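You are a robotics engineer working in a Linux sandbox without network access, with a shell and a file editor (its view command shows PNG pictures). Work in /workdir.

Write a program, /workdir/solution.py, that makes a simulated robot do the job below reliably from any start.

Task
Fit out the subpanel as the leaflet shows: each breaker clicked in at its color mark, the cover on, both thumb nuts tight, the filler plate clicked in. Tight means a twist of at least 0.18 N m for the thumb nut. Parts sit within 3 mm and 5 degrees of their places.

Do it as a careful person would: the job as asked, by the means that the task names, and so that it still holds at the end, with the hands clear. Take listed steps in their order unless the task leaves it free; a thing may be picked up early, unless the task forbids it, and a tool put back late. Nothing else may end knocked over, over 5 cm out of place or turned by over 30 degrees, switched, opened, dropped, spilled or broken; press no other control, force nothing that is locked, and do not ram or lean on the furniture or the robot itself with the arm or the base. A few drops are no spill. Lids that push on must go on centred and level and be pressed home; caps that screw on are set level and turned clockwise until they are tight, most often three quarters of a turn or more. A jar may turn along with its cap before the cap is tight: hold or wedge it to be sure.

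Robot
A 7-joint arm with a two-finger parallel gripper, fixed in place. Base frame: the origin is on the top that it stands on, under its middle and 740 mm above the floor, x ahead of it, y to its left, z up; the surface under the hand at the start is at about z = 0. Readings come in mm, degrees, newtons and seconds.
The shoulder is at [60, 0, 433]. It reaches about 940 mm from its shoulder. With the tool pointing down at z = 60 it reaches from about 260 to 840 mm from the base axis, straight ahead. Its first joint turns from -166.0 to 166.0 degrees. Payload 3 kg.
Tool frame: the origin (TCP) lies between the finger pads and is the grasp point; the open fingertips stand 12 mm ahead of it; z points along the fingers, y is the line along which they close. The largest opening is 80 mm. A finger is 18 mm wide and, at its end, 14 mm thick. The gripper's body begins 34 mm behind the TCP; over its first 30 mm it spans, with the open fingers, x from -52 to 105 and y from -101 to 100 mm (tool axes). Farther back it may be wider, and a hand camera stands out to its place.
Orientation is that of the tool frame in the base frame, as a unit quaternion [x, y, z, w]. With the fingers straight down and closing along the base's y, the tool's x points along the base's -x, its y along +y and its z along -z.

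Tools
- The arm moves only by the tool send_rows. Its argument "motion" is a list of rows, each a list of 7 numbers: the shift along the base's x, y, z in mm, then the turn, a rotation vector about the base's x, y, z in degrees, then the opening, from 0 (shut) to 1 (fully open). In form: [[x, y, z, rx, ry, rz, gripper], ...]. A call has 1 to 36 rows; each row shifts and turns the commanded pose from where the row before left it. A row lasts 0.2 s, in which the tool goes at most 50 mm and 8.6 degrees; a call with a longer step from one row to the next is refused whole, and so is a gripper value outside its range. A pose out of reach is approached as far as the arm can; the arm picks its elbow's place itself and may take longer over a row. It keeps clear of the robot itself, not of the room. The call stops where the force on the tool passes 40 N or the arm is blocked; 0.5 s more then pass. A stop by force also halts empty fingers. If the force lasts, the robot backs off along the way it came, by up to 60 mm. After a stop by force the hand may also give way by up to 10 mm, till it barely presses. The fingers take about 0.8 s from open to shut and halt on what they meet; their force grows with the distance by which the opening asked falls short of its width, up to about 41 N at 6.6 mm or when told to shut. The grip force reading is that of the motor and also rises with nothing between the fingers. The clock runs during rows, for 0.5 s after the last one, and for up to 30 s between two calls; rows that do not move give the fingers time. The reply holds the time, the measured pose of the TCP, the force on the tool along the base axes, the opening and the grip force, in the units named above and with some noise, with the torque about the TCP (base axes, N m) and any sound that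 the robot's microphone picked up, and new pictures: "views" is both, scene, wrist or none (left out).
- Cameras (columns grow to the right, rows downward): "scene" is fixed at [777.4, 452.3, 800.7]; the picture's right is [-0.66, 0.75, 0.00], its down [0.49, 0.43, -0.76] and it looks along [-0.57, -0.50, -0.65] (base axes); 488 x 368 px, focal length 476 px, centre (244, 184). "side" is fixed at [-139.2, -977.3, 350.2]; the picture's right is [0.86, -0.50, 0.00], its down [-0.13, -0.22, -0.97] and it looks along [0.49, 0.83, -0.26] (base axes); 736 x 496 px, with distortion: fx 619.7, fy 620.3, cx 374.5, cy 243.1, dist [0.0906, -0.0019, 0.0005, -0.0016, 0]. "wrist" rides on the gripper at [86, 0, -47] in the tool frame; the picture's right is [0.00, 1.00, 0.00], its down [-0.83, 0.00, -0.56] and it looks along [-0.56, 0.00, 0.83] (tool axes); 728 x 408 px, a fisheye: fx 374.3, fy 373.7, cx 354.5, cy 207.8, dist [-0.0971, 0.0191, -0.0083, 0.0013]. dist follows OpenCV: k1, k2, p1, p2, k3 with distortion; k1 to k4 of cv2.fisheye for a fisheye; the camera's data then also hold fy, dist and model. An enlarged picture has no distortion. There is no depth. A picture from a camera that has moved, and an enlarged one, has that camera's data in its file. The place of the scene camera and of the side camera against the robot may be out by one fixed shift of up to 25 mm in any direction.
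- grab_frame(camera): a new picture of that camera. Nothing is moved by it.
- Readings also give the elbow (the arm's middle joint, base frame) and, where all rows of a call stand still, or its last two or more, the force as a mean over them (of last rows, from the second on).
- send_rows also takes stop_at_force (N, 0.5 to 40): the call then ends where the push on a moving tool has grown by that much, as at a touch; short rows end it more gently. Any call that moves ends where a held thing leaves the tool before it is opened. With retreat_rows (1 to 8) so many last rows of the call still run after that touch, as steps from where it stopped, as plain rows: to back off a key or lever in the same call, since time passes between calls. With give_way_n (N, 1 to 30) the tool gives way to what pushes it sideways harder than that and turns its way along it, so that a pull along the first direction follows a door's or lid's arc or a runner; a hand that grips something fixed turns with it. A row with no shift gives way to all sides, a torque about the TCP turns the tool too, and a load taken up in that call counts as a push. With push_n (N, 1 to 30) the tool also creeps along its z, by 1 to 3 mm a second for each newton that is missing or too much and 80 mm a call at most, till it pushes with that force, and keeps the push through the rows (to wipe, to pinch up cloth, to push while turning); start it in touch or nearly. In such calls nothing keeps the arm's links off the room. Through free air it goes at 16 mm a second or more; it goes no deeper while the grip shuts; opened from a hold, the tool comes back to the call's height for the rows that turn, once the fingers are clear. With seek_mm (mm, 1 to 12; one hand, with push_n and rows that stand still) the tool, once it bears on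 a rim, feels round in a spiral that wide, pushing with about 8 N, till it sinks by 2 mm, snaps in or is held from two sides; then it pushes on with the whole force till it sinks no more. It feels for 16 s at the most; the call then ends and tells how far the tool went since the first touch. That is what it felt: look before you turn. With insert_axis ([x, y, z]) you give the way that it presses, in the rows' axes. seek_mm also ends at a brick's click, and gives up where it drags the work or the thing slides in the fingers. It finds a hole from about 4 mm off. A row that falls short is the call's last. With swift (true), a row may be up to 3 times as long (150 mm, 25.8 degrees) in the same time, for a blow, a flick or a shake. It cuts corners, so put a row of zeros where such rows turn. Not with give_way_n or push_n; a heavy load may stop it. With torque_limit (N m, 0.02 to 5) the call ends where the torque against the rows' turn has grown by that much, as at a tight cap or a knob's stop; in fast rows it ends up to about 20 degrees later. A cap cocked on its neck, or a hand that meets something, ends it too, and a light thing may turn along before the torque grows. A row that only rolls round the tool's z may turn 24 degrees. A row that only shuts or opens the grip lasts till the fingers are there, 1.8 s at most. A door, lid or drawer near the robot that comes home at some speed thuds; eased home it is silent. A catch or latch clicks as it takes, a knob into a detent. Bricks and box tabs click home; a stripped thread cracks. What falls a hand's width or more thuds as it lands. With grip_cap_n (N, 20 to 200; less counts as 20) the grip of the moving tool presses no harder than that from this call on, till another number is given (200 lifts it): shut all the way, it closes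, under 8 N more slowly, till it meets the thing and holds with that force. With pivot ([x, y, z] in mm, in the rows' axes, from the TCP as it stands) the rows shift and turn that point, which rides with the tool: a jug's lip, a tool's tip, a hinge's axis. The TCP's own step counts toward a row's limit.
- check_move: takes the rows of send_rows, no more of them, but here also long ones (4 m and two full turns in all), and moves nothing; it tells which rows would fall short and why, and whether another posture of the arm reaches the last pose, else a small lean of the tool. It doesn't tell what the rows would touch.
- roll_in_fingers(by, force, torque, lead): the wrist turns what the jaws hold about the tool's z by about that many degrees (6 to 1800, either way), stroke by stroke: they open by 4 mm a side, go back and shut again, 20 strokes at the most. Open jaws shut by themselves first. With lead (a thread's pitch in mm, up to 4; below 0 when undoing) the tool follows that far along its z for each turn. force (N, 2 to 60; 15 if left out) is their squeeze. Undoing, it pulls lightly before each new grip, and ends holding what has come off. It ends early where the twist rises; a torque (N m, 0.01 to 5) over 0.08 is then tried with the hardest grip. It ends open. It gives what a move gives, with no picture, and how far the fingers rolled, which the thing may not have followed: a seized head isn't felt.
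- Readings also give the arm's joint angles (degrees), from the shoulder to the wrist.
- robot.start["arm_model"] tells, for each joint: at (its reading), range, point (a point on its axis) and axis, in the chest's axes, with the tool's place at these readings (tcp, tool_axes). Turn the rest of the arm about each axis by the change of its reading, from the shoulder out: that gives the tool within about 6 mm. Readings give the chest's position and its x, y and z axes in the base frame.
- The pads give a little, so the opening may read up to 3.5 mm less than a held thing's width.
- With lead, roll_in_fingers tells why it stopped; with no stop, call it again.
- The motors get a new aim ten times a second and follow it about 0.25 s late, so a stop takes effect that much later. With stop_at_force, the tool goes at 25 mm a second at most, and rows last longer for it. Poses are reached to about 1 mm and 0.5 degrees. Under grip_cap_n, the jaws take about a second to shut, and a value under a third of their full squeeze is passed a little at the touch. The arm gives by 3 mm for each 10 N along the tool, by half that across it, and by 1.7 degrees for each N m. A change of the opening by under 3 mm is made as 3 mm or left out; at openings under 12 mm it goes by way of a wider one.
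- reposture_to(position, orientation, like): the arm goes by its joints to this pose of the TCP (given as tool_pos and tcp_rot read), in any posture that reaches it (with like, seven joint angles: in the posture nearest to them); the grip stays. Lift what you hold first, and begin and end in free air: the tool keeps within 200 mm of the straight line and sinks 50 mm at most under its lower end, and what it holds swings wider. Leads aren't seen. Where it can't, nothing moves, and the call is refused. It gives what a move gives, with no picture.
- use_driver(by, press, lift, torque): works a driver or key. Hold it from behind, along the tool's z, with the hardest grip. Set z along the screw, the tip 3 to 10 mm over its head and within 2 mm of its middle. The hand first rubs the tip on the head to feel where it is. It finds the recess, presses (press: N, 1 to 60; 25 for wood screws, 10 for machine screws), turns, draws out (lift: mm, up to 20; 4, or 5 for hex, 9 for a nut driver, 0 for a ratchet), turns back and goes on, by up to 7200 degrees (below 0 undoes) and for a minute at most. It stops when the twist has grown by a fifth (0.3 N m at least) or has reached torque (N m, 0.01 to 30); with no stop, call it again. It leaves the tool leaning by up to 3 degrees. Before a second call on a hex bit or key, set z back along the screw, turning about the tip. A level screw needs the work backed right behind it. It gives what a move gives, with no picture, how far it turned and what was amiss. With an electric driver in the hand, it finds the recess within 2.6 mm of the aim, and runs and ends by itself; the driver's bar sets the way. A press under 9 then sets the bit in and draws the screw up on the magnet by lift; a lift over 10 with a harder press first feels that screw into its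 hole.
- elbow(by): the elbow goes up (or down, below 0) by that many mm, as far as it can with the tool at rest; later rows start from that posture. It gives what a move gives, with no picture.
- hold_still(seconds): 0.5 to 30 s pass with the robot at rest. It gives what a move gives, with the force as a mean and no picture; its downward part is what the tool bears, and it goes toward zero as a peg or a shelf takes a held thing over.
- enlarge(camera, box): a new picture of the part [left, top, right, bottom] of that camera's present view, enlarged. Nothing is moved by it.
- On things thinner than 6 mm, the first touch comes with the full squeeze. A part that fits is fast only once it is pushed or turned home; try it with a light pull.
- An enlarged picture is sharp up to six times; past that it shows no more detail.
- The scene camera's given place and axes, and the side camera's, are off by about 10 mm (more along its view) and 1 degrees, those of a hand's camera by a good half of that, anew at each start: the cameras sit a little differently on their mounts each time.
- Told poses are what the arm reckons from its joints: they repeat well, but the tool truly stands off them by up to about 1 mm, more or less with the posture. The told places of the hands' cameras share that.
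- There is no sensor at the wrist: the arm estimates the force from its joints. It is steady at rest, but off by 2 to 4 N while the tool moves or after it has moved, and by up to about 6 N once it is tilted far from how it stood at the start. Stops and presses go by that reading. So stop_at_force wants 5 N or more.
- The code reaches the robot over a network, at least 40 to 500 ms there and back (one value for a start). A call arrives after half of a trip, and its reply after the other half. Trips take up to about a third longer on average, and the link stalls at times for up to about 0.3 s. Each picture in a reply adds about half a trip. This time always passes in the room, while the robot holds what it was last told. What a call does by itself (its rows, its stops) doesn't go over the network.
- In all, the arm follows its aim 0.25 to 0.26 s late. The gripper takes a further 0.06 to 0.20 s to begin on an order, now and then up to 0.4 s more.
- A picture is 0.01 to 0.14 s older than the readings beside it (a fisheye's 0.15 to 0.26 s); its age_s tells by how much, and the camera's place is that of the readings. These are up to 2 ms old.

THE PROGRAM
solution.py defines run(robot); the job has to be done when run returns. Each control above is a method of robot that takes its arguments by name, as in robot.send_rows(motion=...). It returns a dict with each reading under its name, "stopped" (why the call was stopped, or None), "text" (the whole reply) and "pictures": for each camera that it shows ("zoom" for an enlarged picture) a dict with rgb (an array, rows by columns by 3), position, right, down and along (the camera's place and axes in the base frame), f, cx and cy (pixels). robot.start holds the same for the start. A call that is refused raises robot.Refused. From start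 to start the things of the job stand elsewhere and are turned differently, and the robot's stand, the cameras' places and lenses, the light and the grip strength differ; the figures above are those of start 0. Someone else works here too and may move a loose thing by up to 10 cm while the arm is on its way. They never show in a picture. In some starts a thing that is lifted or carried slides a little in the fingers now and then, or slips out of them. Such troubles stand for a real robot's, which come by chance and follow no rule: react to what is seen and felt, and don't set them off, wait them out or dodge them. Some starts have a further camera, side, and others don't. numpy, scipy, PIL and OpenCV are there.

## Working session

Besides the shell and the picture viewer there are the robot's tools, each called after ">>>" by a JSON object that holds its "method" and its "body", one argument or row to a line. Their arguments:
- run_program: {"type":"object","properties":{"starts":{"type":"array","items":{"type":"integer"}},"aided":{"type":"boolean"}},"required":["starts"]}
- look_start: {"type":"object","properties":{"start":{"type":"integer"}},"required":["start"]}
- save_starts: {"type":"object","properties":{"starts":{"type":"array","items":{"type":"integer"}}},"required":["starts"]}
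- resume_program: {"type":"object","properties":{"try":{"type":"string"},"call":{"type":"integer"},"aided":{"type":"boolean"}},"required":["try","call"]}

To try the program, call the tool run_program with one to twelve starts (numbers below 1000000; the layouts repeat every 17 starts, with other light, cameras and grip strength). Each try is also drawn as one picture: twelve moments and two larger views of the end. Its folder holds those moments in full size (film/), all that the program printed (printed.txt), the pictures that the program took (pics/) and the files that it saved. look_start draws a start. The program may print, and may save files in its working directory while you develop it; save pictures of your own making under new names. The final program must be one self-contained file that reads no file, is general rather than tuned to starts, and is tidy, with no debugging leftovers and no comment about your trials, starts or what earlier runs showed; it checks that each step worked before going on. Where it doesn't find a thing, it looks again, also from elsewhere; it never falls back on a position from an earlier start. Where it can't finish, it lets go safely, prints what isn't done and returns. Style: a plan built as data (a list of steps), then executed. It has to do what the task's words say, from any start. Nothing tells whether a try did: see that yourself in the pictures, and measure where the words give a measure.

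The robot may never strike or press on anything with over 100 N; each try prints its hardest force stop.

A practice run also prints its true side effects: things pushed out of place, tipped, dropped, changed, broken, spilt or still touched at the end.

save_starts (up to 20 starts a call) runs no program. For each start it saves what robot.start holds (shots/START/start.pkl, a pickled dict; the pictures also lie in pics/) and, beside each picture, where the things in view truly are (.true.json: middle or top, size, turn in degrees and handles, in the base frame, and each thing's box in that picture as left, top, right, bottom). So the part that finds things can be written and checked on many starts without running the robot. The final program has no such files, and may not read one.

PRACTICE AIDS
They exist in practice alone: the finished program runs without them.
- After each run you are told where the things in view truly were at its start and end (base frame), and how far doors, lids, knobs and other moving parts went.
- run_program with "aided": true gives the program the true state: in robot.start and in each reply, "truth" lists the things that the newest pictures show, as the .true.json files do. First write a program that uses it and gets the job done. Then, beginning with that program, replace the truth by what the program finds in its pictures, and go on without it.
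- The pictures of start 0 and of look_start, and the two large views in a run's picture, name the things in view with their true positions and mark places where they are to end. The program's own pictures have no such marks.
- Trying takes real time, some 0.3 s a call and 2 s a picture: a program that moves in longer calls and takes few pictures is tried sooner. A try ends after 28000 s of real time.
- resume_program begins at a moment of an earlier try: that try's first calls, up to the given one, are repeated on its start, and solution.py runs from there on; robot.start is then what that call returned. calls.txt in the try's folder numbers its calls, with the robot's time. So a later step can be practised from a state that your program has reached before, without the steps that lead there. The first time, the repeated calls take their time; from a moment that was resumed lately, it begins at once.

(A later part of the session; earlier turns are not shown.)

```bash
cd /workdir && cat wrap.py lg.sh snaps.sh fake.py; ls runs | tail -30
```

```text
# ======== development wrapper ========
import sys,pickle,os,json,time,traceback
np.set_printoptions(suppress=True,precision=2,linewidth=190)
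_BORING=('clock','tool_pos','tcp_rot','force','mean force','moment','finger_gap','grasp_force','joint angles','elbow','chest position','chest axes',"joints allow a turn about the tool's z of",'stops so far')
class _Spy:
    def __init__(s,robot,n=0): s._r=robot; s.start=robot.start; s.Refused=robot.Refused; s.n=n; s.clock=0; s.truth=None; s.pics=0
    def __getattr__(s,name):
        f=getattr(s._r,name)
        def g(**kw):
            s.n+=1
            try: r=f(**kw)
            except s.Refused as e: print(f'   #{s.n} {name} REFUSED {e}'); raise
            s.clock=r.get('clock',s.clock)
            if r.get('truth'): s.truth=r['truth']
            extra=[l[:230] for l in r['text'].split('\n') if l.split(':')[0] not in _BORING and l.strip()]
            if name in('grab_frame','enlarge'): s.pics+=1; print(f'   #{s.n} {name} pic{s.pics}',file=_CALLS)
            else:
                o={k:v for k,v in kw.items() if k not in('motion','position','orientation','like')}
                d=np.sum(kw['motion'],0)[:6].round(1) if 'motion' in kw else ''
                print(f'   #{s.n} {s.clock:.1f} {name} {len(kw.get("motion",""))} {d} {o} -> {r.get("tool_pos")} F{r.get("force")} gap {r.get("finger_gap")} {extra}',file=_CALLS)
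                if any(('stopped' in l and 'as much as was asked' not in l) or 'reach' in l or 'heard' in l or ('short' in l and 'none' not in l) for l in extra) or name=='roll_in_fingers' or 'seek_mm' in kw: print(f'      #{s.n} {name}',extra)
            return r
        return g
def _wrap(cls,name,after=None,before=None):
    f=getattr(cls,name) if isinstance(cls,type) else cls[name]
    def g(*a,**k):
        c=before(*a,**k) if before else None
        r=f(*a,**k)
        if after: after(r,c,*a,**k)
        return r
    if isinstance(cls,type): setattr(cls,name,g)
    else: cls[name]=g
def _six(T): return np.r_[T[:3,3],rotvec(T[:3,:3])]
def _say(*a): print(f'[{_SPY.n} t{_SPY.clock:.0f} p{_SPY.pics}]',*a)
def _truth(th):
    c=[np.array(t['centre']) for t in (_SPY.truth or []) if 'yaw' in t]
    if not c: return ''
    d=min((th.middle-x for x in c),key=np.linalg.norm); return f'err {d.round(1)}'
_wrap(globals(),'align',lambda r,c,m,p,s:_say('align',len(s),_six(r[0]),'panel',r[1][:3,3],round(yaw_of(r[1]),2),'res',[round(float(np.sqrt(((v.pixels(apply(inv(v.told@r[0])@r[1],P))-u)**2).mean())),2) for v,P,u in s]))
_wrap(globals(),'identify',lambda r,c,v,p:_say('identify',p[:2].round(),(r.kind,r.middle.round(),r.pose[2,:3].round(),_truth(r)) if r else None))
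_LAST=[None]
_wrap(globals(),'locate',lambda r,c,*a,**k:_LAST.__setitem__(0,r))
_wrap(Lookout,'find_large',lambda r,c,*a:_say('found',r[0].kind,r[0].middle,round(yaw_of(r[0].pose),1),np.round(_LAST[0][1:3],2),_truth(r[0])))
_wrap(Lookout,'confirm',lambda r,c,l,t:_say('confirm',r,t.kind,np.round(_LAST[0][1:3],2),'moved',np.round(apart(c,t.pose),1),t.middle,_truth(t)),lambda l,t:t.pose)
_wrap(Lookout,'hold_of',lambda r,c,l,t,h:_say('hold',round(r[1],2),'tool-frame shift',(apply(inv(r[0]),t.middle*0+h[:3,3])).round(2),'turn',rotvec((inv(r[0])@h)[:3,:3]).round(1)))
_wrap(Fitter,'lower',lambda r,c,f,T,**k:_say('lower',round(r,2),'off',(f.hand.pose[:2,3]-T[:2,3]).round(2),f.hand.force))
_wrap(Fitter,'take',lambda r,c,f,t,l:_say('took gap',f.hand.gap,'off',_six(inv(t.pose@l.grip.hold)@f.hand.pose)))
_wrap(Fitter,'feel_in',lambda r,c,f,T,*a:_say('feel',r,'off',apply(inv(f.lookout.panel.pose),[f.hand.pose[:3,3]])[0]-apply(inv(f.lookout.panel.pose),[T[:3,3]])[0]))
_REC=[0]
def _rec(f):
    _say('RECOVER'); _REC[0]+=1
    if _REC[0]>_OPT.get('recovers',9): raise RuntimeError('too many recoveries')
_wrap(Fitter,'recover',before=_rec)
_wrap(Hand,'roll',lambda r,c,h,d,s,**k:_say('roll',round(d),s,r,round(h.joints[6]-c),round(h.pose[2,3],1)) if k and not r else None,lambda h,*a,**k:h.joints[6])
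def _save(f):
    pickle.dump(dict(things=[(t.kind,t.pose,t.fitted) for t in f.bench.things],firm=f.bench.firm,mount=f.hand.mount,plan=[s.words for s in _PLAN],n=_SPY.n,opening=f.hand.opening),open(f'state_{_SPY.n}.pkl','wb'))
def _chosen(r,t0,f,step,b):
    if r: th,leg,_=r; _say('LEG',step.words,'final' if leg.final else 'slide' if not leg.grip.width else 'stage',f'cost {leg.cost:.0f} tilt {tilt_of(th.pose@leg.grip.hold):.0f} w {leg.grip.width:.0f}',th.middle.round(),'->',leg.goal[:3,3].round(),leg.posture.round(),f'{time.process_time()-t0:.1f}s')
    else: _say('NO LEG',step.words)
_wrap(Fitter,'choose',_chosen,lambda f,*a:(_save(f),time.process_time())[1])
_wrap(Fitter,'do',lambda r,c,f,s:_say('STEP',s.words,r,f'real {time.time()-_T0:.0f}'))
_plain_run=run
def run(robot):
    global _SPY,_CALLS,_PLAN,_T0,_OPT
    sys.stdout=open('log.txt','w',buffering=1); _CALLS=open('moves.txt','w',buffering=1); _T0=time.time()
    _OPT=opt=json.load(open('/workdir/opt.json')); st=pickle.load(open(opt['state'],'rb')) if opt.get('state') else None
    _SPY=_Spy(robot,st['n'] if st else 0)
    f=Fitter(_SPY); _PLAN=build_plan()
    try:
        if opt.get('exp'):
            exec(open(opt['exp']).read(),dict(globals(),f=f,hand=f.hand,st=st,robot=_SPY)); return
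        if st:
            f.bench.things=[Thing(*t) for t in st['things']]; f.bench.firm=st['firm']; f.hand.mount=st['mount']; f.hand.opening=st['opening']; f.lookout.look()
            _PLAN[:]=[s for s in _PLAN if s.words in st['plan']]
        else: f.lookout.survey(); _save(f)
        if 'only' in opt: _PLAN[:]=[s for k,s in enumerate(_PLAN) if k in opt['only']]
        execute(f,_PLAN)
    except Trouble as t: print('Giving up',t)
    except Exception: print(traceback.format_exc())
    print('LEFT',[s.words for s in _PLAN],f.doubts)
#!/bin/bash
# compact log view
grep -v -e 'check_move' -e 'took gap' -e ' align ' -e 'identify.*None' -e '] hold ' -e 'confirm True' runs/$1/log.txt | sed 's/; the commanded pose.*//; s/ (the readings are from after the stop)//; s/the tool went since the first touch/went/; s/stopped in row [0-9]*: //; s/the force on the tool //; s/array//g; s/it sank and bears again, or is held from two sides/sank/; s/send_rows //' | cut -c1-${2:-150}
for d in runs/$1_*; do echo ${d#*start} R$(grep -c RECOVER $d/log.txt) $(grep -e 'heard' $d/moves.txt | python3 -c "
import sys,re
for l in sys.stdin:
    o=re.search(r'\{(.*?)\}',l).group(1); k='seek' if 'seek' in o else (re.search(r\"stop_at_force': (\d+)\",o).group(1) if 'stop_at' in o else '-')
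    print(k+':'+re.search(r\"heard: ([^']*)\",l).group(1).replace(' ','_'),end=' ')
") '|' $(grep ' roll ' $d/log.txt | awk '{print $6":"$8}'); done
"""Kinematic stand-in for the robot: runs the real Fitter logic with true poses instead of pictures."""
import os
exec(open('dev.py').read())
L=pickle.load(open('layouts.pkl','rb'))
PIC=json.load(open('runs/019_start1013/pics/022_wrist.json'))
class Fake:
    class Refused(Exception): pass
    def __init__(s,q): s.q=np.array(q,float); s.gap=80.; s.t=0; s.n=0; s.aim=tool_at(s.q); s.start=s.reply(); s.width=0
    def reply(s,stop=None,text=''):
        T=tool_at(s.q); s.n+=1
        return {'tool_pos':T[:3,3].tolist(),'tcp_rot':Rotation.from_matrix(T[:3,:3]).as_quat().tolist(),'joint angles':s.q.tolist(),'finger_gap':s.gap,'force':[0,0,0],'moment':[0,0,0],'stopped':stop,'text':text}
    def send_rows(s,motion,**o):
        for r in motion:
            B=pose(s.aim[:3,3]+r[:3],twist([0,0,0,*r[3:6]])[:3,:3]@s.aim[:3,:3])
            if np.abs(r[:6]).max()>0:
                p=follow(s.q,fill_in([s.aim,B],15,4))
                if not len(p): s.aim=tool_at(s.q); return s.reply(None,'out of reach')
                s.q=p[0,-1]
            s.aim=B; s.gap=max(r[6]*80,s.width); s.t+=.2 if 'stop_at_force' not in o else max(.2,np.linalg.norm(r[:3])/25)
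        s.t+=.7
        return s.reply()
    def check_move(s,motion): return {'text':''}
    def reposture_to(s,position,orientation,like):
        s.t+=1+np.abs(s.q-like).max()/45; s.q=np.array(like); s.aim=tool_at(s.q); return s.reply()
def view_at(hand,screens):
    C=hand.pose@CAMERA_ON_TOOL
    return View(dict(PIC,rgb=np.zeros((408,728,3),np.uint8),position=C[:3,3],right=C[:3,0],down=C[:3,1],along=C[:3,2]),np.eye(4),[*screens,(hand.pose,finger_boxes(hand.gap)+PALM_BOXES)])
def play(name,items,q0,upto=99,verbose=False):
    robot=Fake(q0); f=Fitter(robot); lk=f.lookout; truth=[Thing(k,T) for k,T in items]; log=[]; t0=time.time()
    looks=[0]
    def look(points=None,without=None): looks[0]+=1; return view_at(f.hand,f.bench.screens(without))
    lk.look=look
    def visible(v,t,share):
        scr=v.screens; v.screens=[s for s in scr if s[1] is not t.shape.boxes]+[(o.pose,o.shape.boxes) for o in truth if o is not t and o.kind in PARTS]
        P=apply(t.pose,t.shape.spots[::3]); ok=v.shows(v.project(P),10)&~v.hides(P); v.screens=scr
        return ok.mean()>share
    def find_large(kind,near,poses=None):
        t=[t for t in truth if t.kind==kind][0]
        for v in lk.overlooks(near,38):
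            if visible(v,t,.6) and np.linalg.norm((t.middle-v.eye)[:2])<400: f.bench.add(t); return t,v
        raise Trouble('no '+kind)
    def find_parts(kinds,near):
        n=0
        for v in lk.overlooks(near,20):
            n+=1
            for t in truth:
                if t.kind in PARTS and t not in f.bench.things and visible(v,t,.85) and np.linalg.norm((t.middle-v.eye)[:2])<520: f.bench.add(t)
            if not lk.missing(kinds): break
        log.append(f'looks{n}'+str(lk.missing(kinds) or ''))
    lk.find_large=find_large; lk.find_parts=find_parts
    g=globals(); g['align']=lambda m,p,s:(m,p); g['refine']=lambda sh,v,T,*a:(T,1); g['locate']=lambda sh,c,poses,*a,**k:(1,1,1,poses[0]); g['Chart']=lambda *a,**k:None
    lk.confirm=lambda t:True; lk.hold_of=lambda t,h:(h,1)
    def take(t,leg): f.reach_for(t,leg); robot.width=leg.grip.width; f.hand.jaws(0); f.held,f.hold,f.trail=t,leg.grip.hold,[f.hand.aim]
    def lower(T,**k): f.hand.go(T); return 0
    def let_go(at,plain=f.let_go): w=robot.width; robot.width=0; plain(at)
    def slide(t,leg): f.reach_for(t,leg); f.hand.go(leg.way[-1]); t.pose=leg.goal
    def fasten(self,place,aside): f.hand.go(place@f.hold)
    def run_leg(step,t,leg,aside,plain=f.run_leg):
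        log.append(('D' if not leg.grip.width else 'F' if leg.final else 'U' if leg.goal[2,2]>.9 else 'H')); plain(step,t,leg,aside)
    f.take,f.lower,f.let_go,f.slide,f.run_leg=take,lower,let_go,slide,run_leg
    plan=build_plan()[:upto]
    for s in plan: s.fasten=fasten
    def do(step,plain=f.do):
        log.append(' '+step.kind[0]+':'); r=plain(step)
        if not r: log.append('FAIL')
        return r
    f.do=do
    try: lk.survey(); log.append(f' t{robot.t:.0f} v{looks[0]}'); execute(f,plan)
    except Trouble as t:
        import traceback; log.append(f' GIVEUP {t} {[x.name for x in traceback.extract_tb(t.__traceback__)][1:]} {robot.q.round()}')
    print(name,''.join(log),f't{robot.t:.0f} cpu{time.time()-t0:.0f}','LEFT %d'%len(plan) if plan else '',flush=True)
    return f
def q_of(s): return pickle.load(open(f'shots/{s}/start.pkl','rb'))['joint angles']
if __name__=='__main__':
    for s in map(int,sys.argv[2:]): play(s,L[s],q_of(s),int(sys.argv[1]))
021_start1033
022_start1020
022_start1025
022_start1026
023_start1025
023_start1026
024_start2006
024_start2007
024_start2008
024_start2009
024_start2010
024_start2011
024_start2013
024_start2014
024_start2015
024_start2016
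024_start2017
024_start2020
025_start2007
025_start2011
025_start2016
025_start3011
025_start3013
025_start3015
025_start3020
025_start3021
025_start3022
025_start3023
025_start3024
025_start3025
```

```bash
cd /workdir && ./lg.sh 025_start3025 190 | head -130
```

```text
[5 t7 p1] found panel [ 308.95 -246.63   53.9 ] -89.9 [0.78 0.39] err [-79.1 215.4  28.9]
[8 t11 p2] found leaflet [ 573.82 -293.26  145.7 ] -86.6 [0.75 0.73] err [-17.2   3.7  12.7]
[27 t51 p9] found cover [256.84 103.36  12.25] -97.9 [0.91 0.46] err [ 0.8 -0.6 -0.7]
[31 t58 p11] identify [  98. -774.] ('thumb nut', ([  97., -778.,    8.]), ([0., 0., 1.]), 'err [ 1.2 -2.6 -0. ]')
[32 t58 p12] identify [ 234. -585.] ('thumb nut', ([ 237., -585.,    8.]), ([ 0., -0.,  1.]), 'err [ 1.4 -2.5  0. ]')
[33 t58 p13] identify [  66. -431.] ('filler plate', ([  82., -437.,   12.]), ([-0.,  0.,  1.]), 'err [ 22.1 -23.4   0.2]')
[34 t58 p14] identify [ 147. -630.] ('yellow breaker', ([ 163., -635.,   12.]), ([ 1., -0.,  0.]), 'err [ 1.5 -2.7  0.3]')
[35 t58 p15] identify [ 262. -490.] ('blue breaker', ([ 273., -497.,   12.]), ([ 1., -0., -0.]), 'err [ 0.8 -2.   0.3]')
[36 t58 p16] identify [ 388. -462.] ('green breaker', ([ 389., -463.,   25.]), ([ 1.,  0., -0.]), 'err [ 1.3 -1.3 -0. ]')
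[37 t58 p17] identify [ 283. -672.] ('blue breaker', ([ 282., -679.,   12.]), ([ 1., -0., -0.]), 'err [ 0.9 -2.2  0.3]')
[38 t58 p18] identify [ 325. -602.] ('red breaker', ([ 315., -596.,   38.]), ([0., 0., 1.]), 'err [ 0.9 -1.7 -0.3]')
[39 t58 p19] identify [ 395. -609.] ('filler plate', ([ 399., -608.,   12.]), ([-0.,  0.,  1.]), 'err [ 1.9 -1.9 -0.8]')
[47 t92 p25] identify [  48. -421.] ('red breaker', ([  61., -416.,   12.]), ([ 1.,  0., -0.]), 'err [ 0.6 -2.2  0.3]')
[47 t92 p25] LEG the blue breaker at slot 1 stage cost 34 tilt 0 w 42 [ 282. -679.   12.] -> [ 112. -275.   12.] [ -59.   59.  -19.   75.   21.   50. -176.] 2.3s
[63 t135 p27] lower -0.22 off [-0.33 -0.15] [ 1.  -1.7 -0.4]
[66 t140 p27] LEG the blue breaker at slot 1 stage cost 50 tilt 22 w 42 [  75. -275.   12.] -> [  75. -275.    0.] [-120.   30.   -5.  145. -131.  -27.    8.] 1.0s
[81 t176 p29] lower 0.36 off [ 0.6  -0.54] [ 1.4  0.9 -0.7]
[84 t181 p29] LEG the blue breaker at slot 1 final cost 34 tilt 0 w 42 [  75. -275.   37.] -> [ 279. -162.   40.] [ -74.   22.  -22.  148. -146.  -14.   -8.] 0.2s
      #101 ['went: [1.8, 0.1, 0.2]', 'sank
[101 t219 p31] feel True off [-0.56  2.35  0.4 ]
      #104 ['heard: snap', "changed by as much as was asked
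[108 t229 p31] STEP the blue breaker at slot 1 True real 714
[108 t229 p31] LEG the red breaker at slot 2 final cost 42 tilt 0 w 42 [ 315. -596.   38.] -> [ 279. -187.   40.] [ -15.   70.  -62.   98.   72.   61. -176.] 0.2s
      #127 ['went: [0.5, 1.2, -0.9]', 'heard: snap', 'sank
[127 t267 p33] feel True off [-1.66  1.19  0.  ]
[131 t272 p33] STEP the red breaker at slot 2 True real 836
[131 t272 p33] LEG the green breaker at slot 3 stage cost 43 tilt 0 w 64 [ 389. -463.   25.] -> [ 118. -268.   25.] [ -27.   38.  -27.  118.   33.   31. -192.] 1.0s
[147 t308 p35] lower 0.1 off [ 1.04 -0.05] [ 0.7 -2.6 -2.4]
[150 t313 p35] LEG the green breaker at slot 3 stage cost 47 tilt 13 w 42 [ 100. -300.   25.] -> [ 100. -300.    0.] [-139.   19.   42.  158.  -22.   22. -136.] 0.6s
[168 t353 p37] lower -0.07 off [-0.1 -0.6] [ 0.  -2.  -1.3]
[171 t358 p37] LEG the green breaker at slot 3 final cost 27 tilt 0 w 42 [ 100. -300.   37.] -> [ 279. -225.   40.] [ -63.   25.  -29.  144. -138.  -18. -160.] 0.1s
      #188 ['went: [-0.8, -1.4, 0.8]', 'sank
[188 t399 p39] feel True off [ 1.34 -0.4   1.1 ]
      #191 ['heard: snap', "changed by as much as was asked
[195 t409 p39] STEP the green breaker at slot 3 True real 1191
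[195 t409 p39] LEG the red breaker at slot 5 stage cost 26 tilt 13 w 42 [  61. -416.   12.] -> [  88. -325.   12.] [-66.  21. -21. 144.  26.  31.  -0.] 1.0s
[211 t445 p41] lower 1.11 off [-0.44 -0.06] [ 1.6 -1.  -0.2]
[214 t449 p41] LEG the red breaker at slot 5 stage cost 40 tilt 22 w 42 [  50. -325.   12.] -> [  50. -325.    0.] [ -44.   25.  -55.  155.   75.   43. -168.] 0.9s
[230 t485 p43] lower 1.06 off [-1.64  0.2 ] [-0.5  2.3  1.3]
[233 t490 p43] LEG the red breaker at slot 5 final cost 29 tilt 0 w 42 [  50. -325.   38.] -> [ 279. -263.   40.] [-91.  12.  -0. 167.   3.   1. -64.] 0.2s
      #245 ['the held thing left the tool
the red breaker at slot 5: the arm did not get there: the held thing left the tool
[245 t510 p44] RECOVER
[251 t517 p46] identify [  24. -317.] ('red breaker', ([  21., -311.,   12.]), ([-1., -0.,  0.]), 'err [ 1.  -2.6  0.3]')
[251 t517 p46] LEG the red breaker at slot 5 stage cost 42 tilt 22 w 42 [  21. -311.   12.] -> [   0. -325.    0.] [ -26.   31.  -70.  166.  107.   47. -152.] 0.9s
      #263 ['the held thing left the tool
the red breaker at slot 5: the arm did not get there: the held thing left the tool
[263 t544 p47] RECOVER
[269 t553 p49] identify [  27. -317.] ('red breaker', ([  23., -312.,   12.]), ([-1., -0., -0.]), 'err [ 0.5 -2.2  0.3]')
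[269 t553 p49] LEG the red breaker at slot 5 stage cost 42 tilt 22 w 42 [  23. -312.   12.] -> [   0. -325.    0.] [ -25.   33.  -70.  166.  107.   49. -152.] 1.0s
[285 t592 p51] lower 1.33 off [-0.03  0.74] [-1.  -4.4 -0.7]
[288 t596 p51] LEG the red breaker at slot 5 final cost 30 tilt 0 w 42 [   0. -325.   38.] -> [ 279. -263.   40.] [-96.  13.  -1. 166.  10.   2. -48.] 0.2s
      #307 ['went: [0.5, 0.8, -0.9]', 'heard: snap', 'sank
[307 t634 p53] feel True off [-1.56  1.02 -0.3 ]
[311 t639 p53] STEP the red breaker at slot 5 True real 1736
[311 t639 p53] LEG the blue breaker at slot 6 stage cost 39 tilt 22 w 42 [ 273. -497.   12.] -> [   0. -350.    0.] [ -93.   48.   38.  103.  -49.   65. -192.] 0.9s
[328 t676 p55] lower 0.54 off [0.17 0.27] [-0.5 -2.4  0.4]
[331 t681 p55] LEG the blue breaker at slot 6 final cost 14 tilt 0 w 42 [   0. -350.   37.] -> [ 279. -289.   40.] [-98.  14.  -1. 162.   3.   4. -72.] 0.2s
      #343 ['the held thing left the tool
the blue breaker at slot 6: the arm did not get there: the held thing left the tool
[343 t700 p56] RECOVER
[349 t707 p58] identify [ -39. -474.] ('blue breaker', ([ -35., -478.,   12.]), ([1., 0., 0.]), 'err [ 1.  -3.   0.3]')
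[349 t707 p58] LEG the blue breaker at slot 6 stage cost 35 tilt 13 w 42 [ -35. -478.   12.] -> [ -25. -350.    0.] [-48.  38. -42. 129.  28.  32. 104.] 0.6s
[365 t744 p60] lower -4.73 off [-0.18  0.11] [ 0.   2.2 -0.6]
[368 t749 p60] LEG the blue breaker at slot 6 final cost 15 tilt 0 w 42 [ -25. -350.   37.] -> [ 279. -289.   40.] [-95.  15.  -5. 161.  14.   5.  96.] 0.1s
      #385 ['went: [0.4, 0.4, -0.7]', 'heard: snap', 'sank
[385 t781 p62] feel True off [-0.26  0.86  0.2 ]
[389 t787 p62] STEP the blue breaker at slot 6 True real 2085
[389 t787 p62] LEG the yellow breaker at slot 7 stage cost 48 tilt 13 w 42 [ 163. -635.   12.] -> [ -50. -425.    0.] [ -97.   57.   25.   78.  -29.   64. -184.] 1.2s
      #401 ['heard: thud', 'the held thing left the tool
the yellow breaker at slot 7: the arm did not get there: the held thing left the tool
[401 t815 p63] RECOVER
      #402 ['heard: thud, thud']
[411 t838 p65] identify [ 394. -609.] ('filler plate', ([ 399., -608.,   12.]), ([-0.,  0.,  1.]), 'err [ 1.8 -2.1 -0.8]')
[418 t850 p70] identify [ 397. -609.] ('filler plate', ([ 400., -609.,   12.]), ([-0.,  0.,  1.]), 'err [ 2.7 -2.7 -0.8]')
[549 t1080 p147] NO LEG the yellow breaker at slot 7
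[549 t1080 p147] STEP the yellow breaker at slot 7 False real 2871
   #550 reposture_to REFUSED it found no way there; nothing moved
[556 t1091 p149] identify [ 394. -608.] ('filler plate', ([ 399., -608.,   12.]), ([ 0., -0.,  1.]), 'err [ 1.6 -2.  -0.8]')
[563 t1104 p154] identify [ 398. -609.] ('filler plate', ([ 400., -609.,   12.]), ([ 0., -0.,  1.]), 'err [ 2.9 -2.5 -0.8]')
[690 t1329 p227] NO LEG the yellow breaker at slot 7
[690 t1329 p227] STEP the yellow breaker at slot 7 False real 3493
[695 t1341 p229] identify [ 396. -607.] ('filler plate', ([ 399., -608.,   12.]), ([ 0., -0.,  1.]), 'err [ 1.8 -1.5 -0.8]')
[702 t1354 p234] identify [ 397. -608.] ('filler plate', ([ 400., -609.,   12.]), ([-0., -0.,  1.]), 'err [ 3.  -2.7 -0.8]')
[832 t1586 p310] NO LEG the yellow breaker at slot 7
[832 t1586 p310] STEP the yellow breaker at slot 7 False real 4191
LEFT ['the yellow breaker at slot 7', 'the cover', 'the left thumb nut', 'the right thumb nut', 'the filler plate'] []
```

```bash
cd /workdir && ./snaps.sh 025; ls runs/025_start3021; ./lg.sh 025_start3021 200 | grep -n -e heard -e feel -e STEP -e LEG | head -70
```

```text
2007 R1 seek:snap 30:snap seek:snap 22:snap 22:snap seek:snap seek:snap | 20:38 3:6 3:1 3:0 20:110 3:7 3:1 3:3
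2011 R0 seek:snap seek:snap seek:snap seek:snap seek:snap seek:snap seek:snap | 20:165 3:16 3:13 3:5 20:138 3:23 3:1 3:1
2016 R0 seek:snap seek:snap 30:snap seek:snap seek:snap seek:snap 22:snap | 20:57 20:130 3:6 3:4 3:1 20:10 20:32 20:112 3:4 3:1 3:1
3011 R1 22:snap seek:snap seek:snap seek:snap seek:snap seek:snap seek:snap | 20:30 20:120 3:1 3:2 3:11 20:16 3:0 3:7 3:8
3013 R0 22:snap seek:snap 22:snap 22:snap seek:snap 22:snap 22:snap | 20:126 3:0 3:0 3:5 20:184 3:8 3:2 3:13
3015 R1 22:snap seek:snap 22:snap seek:snap seek:snap seek:snap 22:snap | 20:19 20:24 20:22 3:0 3:11 3:1 20:54 3:3 3:2 3:7
3020 R0 seek:snap seek:snap seek:snap seek:snap seek:snap 22:snap 30:snap | 20:13 3:29 3:2 3:4 20:152 3:4 3:2 3:2
3021 R0 seek:snap seek:snap 30:snap seek:snap seek:snap,_pop -:pop seek:snap 22:snap 22:snap | 20:12 20:90 20:58 3:10 20:111 20:44 3:5 20:28 3:1 3:2 3:2 20:51 20:36 20:44 20:14 3:1 3:-1 3:0
3022 R3 seek:snap -:thud seek:snap seek:snap seek:snap 30:snap 30:snap 22:snap | 20:20 3:24 3:1 3:1 20:75 20:152 20:114 20:145 3:0 3:0 3:0
3023 R1 seek:snap seek:snap seek:snap seek:snap seek:snap seek:snap 22:snap | 20:178 3:25 20:2 3:16 3:6 3:2 20:63 3:1 3:0 3:0
3024 R2 seek:snap seek:snap seek:snap seek:snap seek:snap seek:snap 22:snap | 20:34 3:5 20:18 3:19 3:1 3:1 20:162 3:15 3:1 20:4 3:10 20:20 20:0 3:24 3:0 3:0
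3025 R4 22:snap seek:snap 22:snap seek:snap seek:snap -:thud -:thud,_thud |
calls.txt
film
film.png
log.txt
moves.txt
pics
printed.txt
solution.py
state_101.pkl
state_122.pkl
state_136.pkl
state_155.pkl
state_174.pkl
state_200.pkl
state_219.pkl
state_239.pkl
state_262.pkl
state_276.pkl
state_295.pkl
state_315.pkl
state_354.pkl
state_373.pkl
state_39.pkl
state_398.pkl
state_420.pkl
state_563.pkl
state_58.pkl
state_687.pkl
state_80.pkl
13:[39 t60 p19] LEG the blue breaker at slot 1 stage cost 43 tilt 13 w 42 [ 456. -453.   37.] -> [ 100. -225.    0.] [-80.  46.  30. 104. -17.  46.  56.] 3.1s
15:[58 t121 p21] LEG the blue breaker at slot 1 final cost 60 tilt 0 w 42 [ 100. -225.   37.] -> [280.  41.  40.] [ -74.   17.  -18.  157. -141.   -8.  -40.] 0.2s
16:      #76 ['went: [0.0, -1.4, -1.2]', 'heard: snap', 'sank
17:[76 t162 p23] feel True off [ 2.63  0.53 -0.4 ]
18:[80 t168 p23] STEP the blue breaker at slot 1 True real 543
19:[80 t168 p23] LEG the red breaker at slot 2 stage cost 39 tilt 13 w 42 [ 383. -365.   12.] -> [ 100. -225.    0.] [ -92.   36.   35.  127.  -19.   34. -120.] 2.5s
21:[101 t215 p25] LEG the red breaker at slot 2 final cost 38 tilt 0 w 42 [ 100. -225.   38.] -> [279.  15.  40.] [ -75.   17.  -15.  156. -149.   -9.   -0.] 0.2s
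22:      #118 ['went: [0.8, -0.4, -8.7]', 'heard: snap', 'sank
23:[118 t249 p27] feel True off [ 0.63  0.95 -0.3 ]
24:[122 t255 p27] STEP the red breaker at slot 2 True real 807
25:[122 t255 p27] LEG the green breaker at slot 3 slide cost 10 tilt 0 w 0 [ 385. -246.   25.] -> [ 431. -352.   25.] [ -35.   18.   -1.  153.    3.    9. -152.] 0.5s
26:[136 t282 p28] LEG the green breaker at slot 3 stage cost 41 tilt 22 w 42 [ 425. -315.   25.] -> [ 132. -206.   25.] [  0.  36. -22. 125. 147. -13.  96.] 2.4s
28:[155 t326 p30] LEG the green breaker at slot 3 stage cost 67 tilt 13 w 42 [ 100. -225.   25.] -> [ 100. -225.    0.] [  12.   65.  -75.  168.   98.   75. -184.] 0.8s
30:[174 t367 p32] LEG the green breaker at slot 3 final cost 37 tilt 0 w 42 [ 100. -225.   37.] -> [279. -23.  40.] [ -75.   17.  -15.  156. -149.   -9.   -0.] 0.1s
32:[191 t405 p34] feel True off [-0.07  1.29  1.2 ]
33:      #196 ['heard: snap', "changed by as much as was asked
34:[200 t418 p34] STEP the green breaker at slot 3 True real 1231
35:[200 t418 p34] LEG the red breaker at slot 5 stage cost 33 tilt 0 w 42 [ 137. -324.   12.] -> [ 138. -300.   12.] [-66.  12.  -2. 167.  20.   1.  40.] 2.2s
37:[219 t458 p36] LEG the red breaker at slot 5 stage cost 47 tilt 13 w 42 [ 100. -300.   12.] -> [ 100. -300.    0.] [ -29.   19.  -51.  162.   83.   27. -160.] 1.0s
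39:[239 t500 p38] LEG the red breaker at slot 5 final cost 36 tilt 0 w 42 [ 100. -300.   38.] -> [279. -61.  40.] [-92.  24.  16. 141. 157. -17. -56.] 0.1s
40:      #258 ['went: [0.7, -1.0, -8.1]', 'heard: snap', 'sank
41:[258 t537 p40] feel True off [ 1.93  1.45 -0.1 ]
42:[262 t543 p40] STEP the red breaker at slot 5 True real 1528
43:[262 t543 p40] LEG the blue breaker at slot 6 slide cost 11 tilt 0 w 0 [ 273. -257.   12.] -> [ 270. -348.   12.] [ -49.   13.   -0.  165.    3.    2. -152.] 0.6s
44:[276 t569 p41] LEG the blue breaker at slot 6 stage cost 33 tilt 0 w 42 [ 264. -311.   12.] -> [ 137. -300.   12.] [-118.   25.   47.  156.  -70.   19. -104.] 2.2s
46:[295 t609 p43] LEG the blue breaker at slot 6 stage cost 47 tilt 13 w 42 [ 100. -300.   12.] -> [ 100. -300.    0.] [ -30.   18.  -51.  162.   83.   27. -160.] 1.2s
48:[315 t652 p45] LEG the blue breaker at slot 6 final cost 36 tilt 0 w 42 [ 100. -300.   37.] -> [278. -86.  40.] [-92.  24.  16. 141. 157. -17. -56.] 0.1s
49:      #334 ['went: [2.4, -0.1, -10.6]', 'heard: snap, pop', 'sank
50:[334 t691 p47] feel True off [ 2.02  1.68 -0.7 ]
52:      #345 ['heard: pop']
53:      #350 ['went: [0.5, -1.4, -8.3]', 'heard: snap', 'sank
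54:[350 t717 p48] feel True off [ 1.93  1.48 -1.  ]
55:[354 t723 p48] STEP the blue breaker at slot 6 True real 1989
56:[354 t723 p48] LEG the yellow breaker at slot 7 stage cost 31 tilt 13 w 42 [ 275. -463.   12.] -> [ 100. -300.    0.] [-105.   31.   30.  137.   -6.   15.  -80.] 0.8s
58:[373 t762 p50] LEG the yellow breaker at slot 7 final cost 42 tilt 0 w 42 [ 100. -300.   37.] -> [ 278. -112.   40.] [-108.   26.   36.  146.  128.  -19.  -24.] 0.2s
60:[391 t798 p52] feel True off [2.53 1.71 1.3 ]
61:      #394 ['heard: snap', "changed by as much as was asked
62:[398 t809 p52] STEP the yellow breaker at slot 7 True real 2196
63:[398 t809 p52] LEG the cover final cost 43 tilt 0 w 10 [240. 273.  13.] -> [309. -48.  92.] [116.  24. -47. 157.  72.  18. -80.] 0.4s
66:[417 t850 p54] feel True off [0.31 1.01 0.6 ]
67:[420 t855 p54] STEP the cover True real 2308
68:[420 t855 p54] LEG the left thumb nut final cost 28 tilt 0 w 25 [ 112. -589.    8.] -> [372.  56. 101.] [ -96.   36.   11.  116.  -13.   29. -136.] 0.5s
92:[563 t1117 p56] STEP the left thumb nut True real 3112
93:[563 t1117 p56] LEG the right thumb nut final cost 25 tilt 0 w 25 [ 271. -561.    8.] -> [ 370. -154.  101.] [-74.  36.   4. 115.  -5.  29. -96.] 0.2s
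96:[582 t1154 p58] feel True off [-0.4   1.46  0.1 ]
111:[687 t1347 p58] STEP the right thumb nut True real 3806
112:[687 t1347 p58] LEG the filler plate final cost 44 tilt 0 w 4 [ 365. -509.   12.] -> [ 278. -137.   88.] [  1.  69. -65. 110.  76.  60. -48.] 1.1s
115:[706 t1387 p60] feel True off [1.34 2.71 0.93]
116:      #709 ['heard: snap', "changed by as much as was asked
117:[713 t1397 p60] STEP the filler plate True real 3956
```

```bash
cd /workdir && ls runs/025_start3021/pics | tail -8; ls runs/025_start3021/film; cat runs/025_start3021/printed.txt | tail -40; python3 - <<'E'
import json,glob
f=sorted(glob.glob('shots/3025/pics/*.true.json')+glob.glob('shots/16/pics/*.true.json'))
print(f)
for x in f[:1]:
    print(open(x).read()[:3500])
E
```

```text
625_zoom.json
625_zoom.png
634_zoom.json
634_zoom.png
754_zoom.json
754_zoom.png
763_zoom.json
763_zoom.png
00_0s.png
01_59s.png
02_97s.png
03_152s.png
04_215s.png
05_333s.png
06_464s.png
07_677s.png
08_791s.png
09_977s.png
10_1143s.png
11_1397s.png
['shots/16/pics/000_scene.true.json', 'shots/16/pics/000_side.true.json', 'shots/16/pics/000_wrist.true.json']
{"time_s": 0.0, "things": [{"name": "subpanel cover", "centre": [256.0, 104.0, 13.0], "size": [270.0, 220.0, 25.0], "yaw": -98.0, "tilt": 0, "foot_top_z": [0.0, 25.0], "box": [224, 94, 278, 130]}, {"name": "fifteen-amp breaker", "centre": [272.0, -495.0, 12.0], "size": [25.0, 76.0, 74.0], "yaw": 16.0, "tilt": 90, "foot_top_z": [0.0, 25.0], "box": [277, 203, 306, 231]}, {"name": "twenty-amp breaker", "centre": [60.0, -414.0, 12.0], "size": [25.0, 76.0, 76.0], "yaw": 102.0, "tilt": 90, "foot_top_z": [0.0, 25.0], "box": [196, 193, 227, 219]}, {"name": "double breaker", "centre": [388.0, -462.0, 25.0], "size": [50.0, 76.0, 74.0], "yaw": 57.0, "tilt": 90, "foot_top_z":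 [0.0, 50.0], "box": [309, 185, 344, 220]}, {"name": "twenty-amp breaker", "centre": [314.0, -594.0, 38.0], "size": [25.0, 76.0, 76.0], "yaw": -107.0, "tilt": 0, "foot_top_z": [0.0, 76.0], "box": [302, 224, 336, 252]}, {"name": "fifteen-amp breaker", "centre": [281.0, -677.0, 12.0], "size": [25.0, 76.0, 74.0], "yaw": -54.0, "tilt": 90, "foot_top_z": [0.0, 25.0], "box": [295, 255, 333, 288]}, {"name": "ground fault breaker", "centre": [161.0, -632.0, 12.0], "size": [25.0, 76.0, 74.0], "yaw": -27.0, "tilt": 90, "foot_top_z": [0.0, 25.0], "box": [241, 244, 278, 278]}, {"name": "thumb nut", "centre": [237.0, -583.0, 8.0], "size": [26.0, 26.0, 16.0], "yaw": 53.0, "tilt": 0, "foot_top_z": [0.0, 16.0], "box": [282, 239, 293, 250]}, {"name": "thumb nut", "centre": [96.0, -775.0, 8.0], "size": [26.0, 26.0, 16.0], "yaw": 138.0, "tilt": 0, "foot_top_z": [0.0, 16.0], "box": [239, 318, 251, 332]}, {"name": "filler plate", "centre": [398.0, -606.0, 13.0], "size": [24.0, 52.0, 25.0], "yaw": -173.0, "tilt": 0, "foot_top_z": [0.0, 25.0], "box": [341, 235, 360, 253]}, {"name": "subpanel leaflet", "centre": [591.0, -297.0, 133.0], "size": [420.0, 193.0, 265.0], "yaw": -87.0, "tilt": 0, "foot_top_z": [0.0, 265.0], "box": [319, 59, 461, 214]}]}
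```

```bash
cd /workdir && sed -n '/^ *#32[5-9] /,/^ *#356 /p' runs/025_start3021/moves.txt | cut -c1-330
```

```text
   #325 668.5 send_rows 2 [  0.1  -0.1 -28.3   0.    0.1   0.2] {'stop_at_force': 8} -> [98.9, -300.1, 64.0] F[-0.6, 1.1, 1.1] gap 55.9 []
   #326 670.5 send_rows 1 [0. 0. 0. 0. 0. 0.] {} -> [98.8, -300.0, 63.8] F[0.6, 0.9, -0.1] gap 41.4 []
   #327 671.9 send_rows 1 [ 0.  0. 12.  0.  0.  0.] {'stop_at_force': 16} -> [98.7, -300.3, 76.0] F[0.3, -0.4, -1.7] gap 41.4 []
   #328 676.9 send_rows 21 [179.5 199.8  93.1  -0.   -0.1  90.3] {} -> [278.3, -100.2, 168.8] F[0.1, 0.1, -0.6] gap 41.4 []
   #329 enlarge pic47
   #330 680.2 send_rows 3 [  0.1   6.  -45.    0.    0.    0. ] {'stop_at_force': 8} -> [278.2, -94.2, 123.8] F[1.9, 2.2, 1.5] gap 41.4 []
   #331 681.8 send_rows 1 [ 0.1  7.  -4.   0.   0.   0. ] {'stop_at_force': 8} -> [278.4, -88.9, 121.0] F[-0.6, -0.4, 0.3] gap 41.4 ["stopped in row 1: the force on the tool changed by as much as was asked; the commanded pose now lies on the row's line, as far along as the tool got"]
   #332 683.1 send_rows 2 [0. 0. 0. 0. 0. 0.] {} -> [278.6, -89.1, 120.9] F[0.6, 0.5, 0.1] gap 41.4 []
   #333 684.1 send_rows 1 [-0.2  1.9 -0.8  0.1 -0.1 -0.4] {'stop_at_force': 8} -> [278.1, -89.0, 121.4] F[0.6, -4.7, -1.5] gap 41.4 []
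   #334 691.3 send_rows 3 [0. 0. 0. 0. 0. 0.] {'push_n': 14, 'seek_mm': 4} -> [280.1, -89.2, 103.4] F[2.1, -1.2, -12.3] gap 41.5 ['the tool went since the first touch: [2.4, -0.1, -10.6]', 'heard: snap, pop', 'stopped in row 3: it sank and bears again, or is held from two sides; the commanded pose is now the measured one']
   #335 693.9 send_rows 1 [0. 0. 0. 0. 0. 0.] {} -> [280.2, -89.2, 103.4] F[-0.5, 2.0, 1.0] gap 47.5 []
   #336 695.0 send_rows 1 [-1.7  2.   0.7 -1.4  0.4 -0. ] {} -> [278.6, -87.5, 104.5] F[-0.2, -0.2, 1.7] gap 47.5 []
   #337 697.0 send_rows 10 [  0.   0. -18.   0.   0.   0.] {'stop_at_force': 22} -> [278.7, -87.2, 102.8] F[0.1, -0.2, 1.8] gap 47.5 ["stopped in row 6: the force on the tool changed by as much as was asked; the commanded pose now lies on the row's line, as far along as the tool got"]
   #338 698.3 send_rows 2 [0. 0. 0. 0. 0. 0.] {} -> [278.7, -87.2, 102.8] F[0.2, -0.1, 2.5] gap 47.5 []
   #339 700.1 send_rows 6 [ -0.3   0.  -16.7  -0.   -0.2  -0.2] {'stop_at_force': 30} -> [278.6, -87.0, 102.8] F[0.4, 1.3, 2.5] gap 47.5 ["stopped in row 5: the force on the tool changed by as much as was asked; the commanded pose now lies on the row's line, as far along as the tool got"]
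   #340 701.4 send_rows 2 [0. 0. 0. 0. 0. 0.] {} -> [278.6, -87.1, 102.7] F[0.3, 1.2, 2.7] gap 47.5 []
   #341 703.1 send_rows 4 [ -0.2  -0.1 -16.6   0.2  -0.   -0.1] {'stop_at_force': 38} -> [278.5, -86.7, 102.8] F[0.8, 1.9, 1.9] gap 47.5 ['stopped in row 4: the force on the tool passed its limit at 48 N (the readings are from after the stop); the commanded pose is now the measured one']
   #342 704.4 send_rows 2 [0. 0. 0. 0. 0. 0.] {} -> [278.5, -86.8, 102.7] F[1.1, 1.0, 5.6] gap 47.5 []
   #343 705.6 send_rows 2 [ 1.6 -2.4  0.7  1.4 -0.4 -0.1] {} -> [280.1, -89.1, 102.7] F[1.6, 3.3, 3.1] gap 47.5 []
   #344 707.4 send_rows 1 [0. 0. 0. 0. 0. 0.] {} -> [280.2, -89.3, 102.7] F[-2.6, 3.6, 13.4] gap 41.7 []
   #345 709.1 send_rows 4 [-1.7  2.  16.7 -1.4  0.4 -0. ] {} -> [278.4, -87.5, 119.3] F[0.9, 0.1, -0.2] gap 41.5 ['heard: pop']
   #346 enlarge pic48
   #347 710.8 send_rows 1 [0. 0. 0. 0. 0. 0.] {'stop_at_force': 8} -> [278.4, -87.5, 119.3] F[1.0, 0.1, -0.2] gap 41.5 []
   #348 712.1 send_rows 2 [0. 0. 0. 0. 0. 0.] {} -> [278.4, -87.5, 119.3] F[1.0, 0.1, -0.2] gap 41.5 []
   #349 713.2 send_rows 1 [ 0.   0.3  0.8  0.2 -0.  -0. ] {'stop_at_force': 8} -> [278.2, -87.5, 120.1] F[0.9, -2.8, -0.4] gap 41.5 []
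   #350 716.7 send_rows 3 [0. 0. 0. 0. 0. 0.] {'push_n': 14, 'seek_mm': 4} -> [279.9, -89.1, 103.1] F[-0.3, 4.2, 7.0] gap 41.5 ['the tool went since the first touch: [0.5, -1.4, -8.3]', 'heard: snap', 'stopped in row 3: it sank and bears again, or is held from two sides; the commanded pose is now the measured one']
   #351 718.6 send_rows 1 [0. 0. 0. 0. 0. 0.] {} -> [279.9, -89.1, 103.1] F[1.3, 3.2, 1.5] gap 46.6 []
   #352 719.9 send_rows 1 [0. 0. 0. 0. 0. 0.] {} -> [279.9, -89.1, 103.1] F[1.4, 3.2, 1.5] gap 60.6 []
   #353 721.1 send_rows 2 [0. 0. 0. 0. 0. 0.] {} -> [279.9, -89.1, 103.1] F[1.4, 3.2, 1.5] gap 60.6 []
   #354 723.4 send_rows 4 [-0.2 -0.2 70.   0.   0.   0. ] {} -> [279.3, -89.2, 173.8] F[0.9, 1.8, 0.5] gap 60.6 []
   #355 725.4 send_rows 1 [0. 0. 0. 0. 0. 0.] {} -> [279.4, -89.0, 173.5] F[0.8, 1.8, 0.5] gap 55.6 []
   #356 729.9 reposture_to 0  {} -> [232.5, -468.4, 135.4] F[1.7, 3.3, 0.8] gap 55.6 []
```

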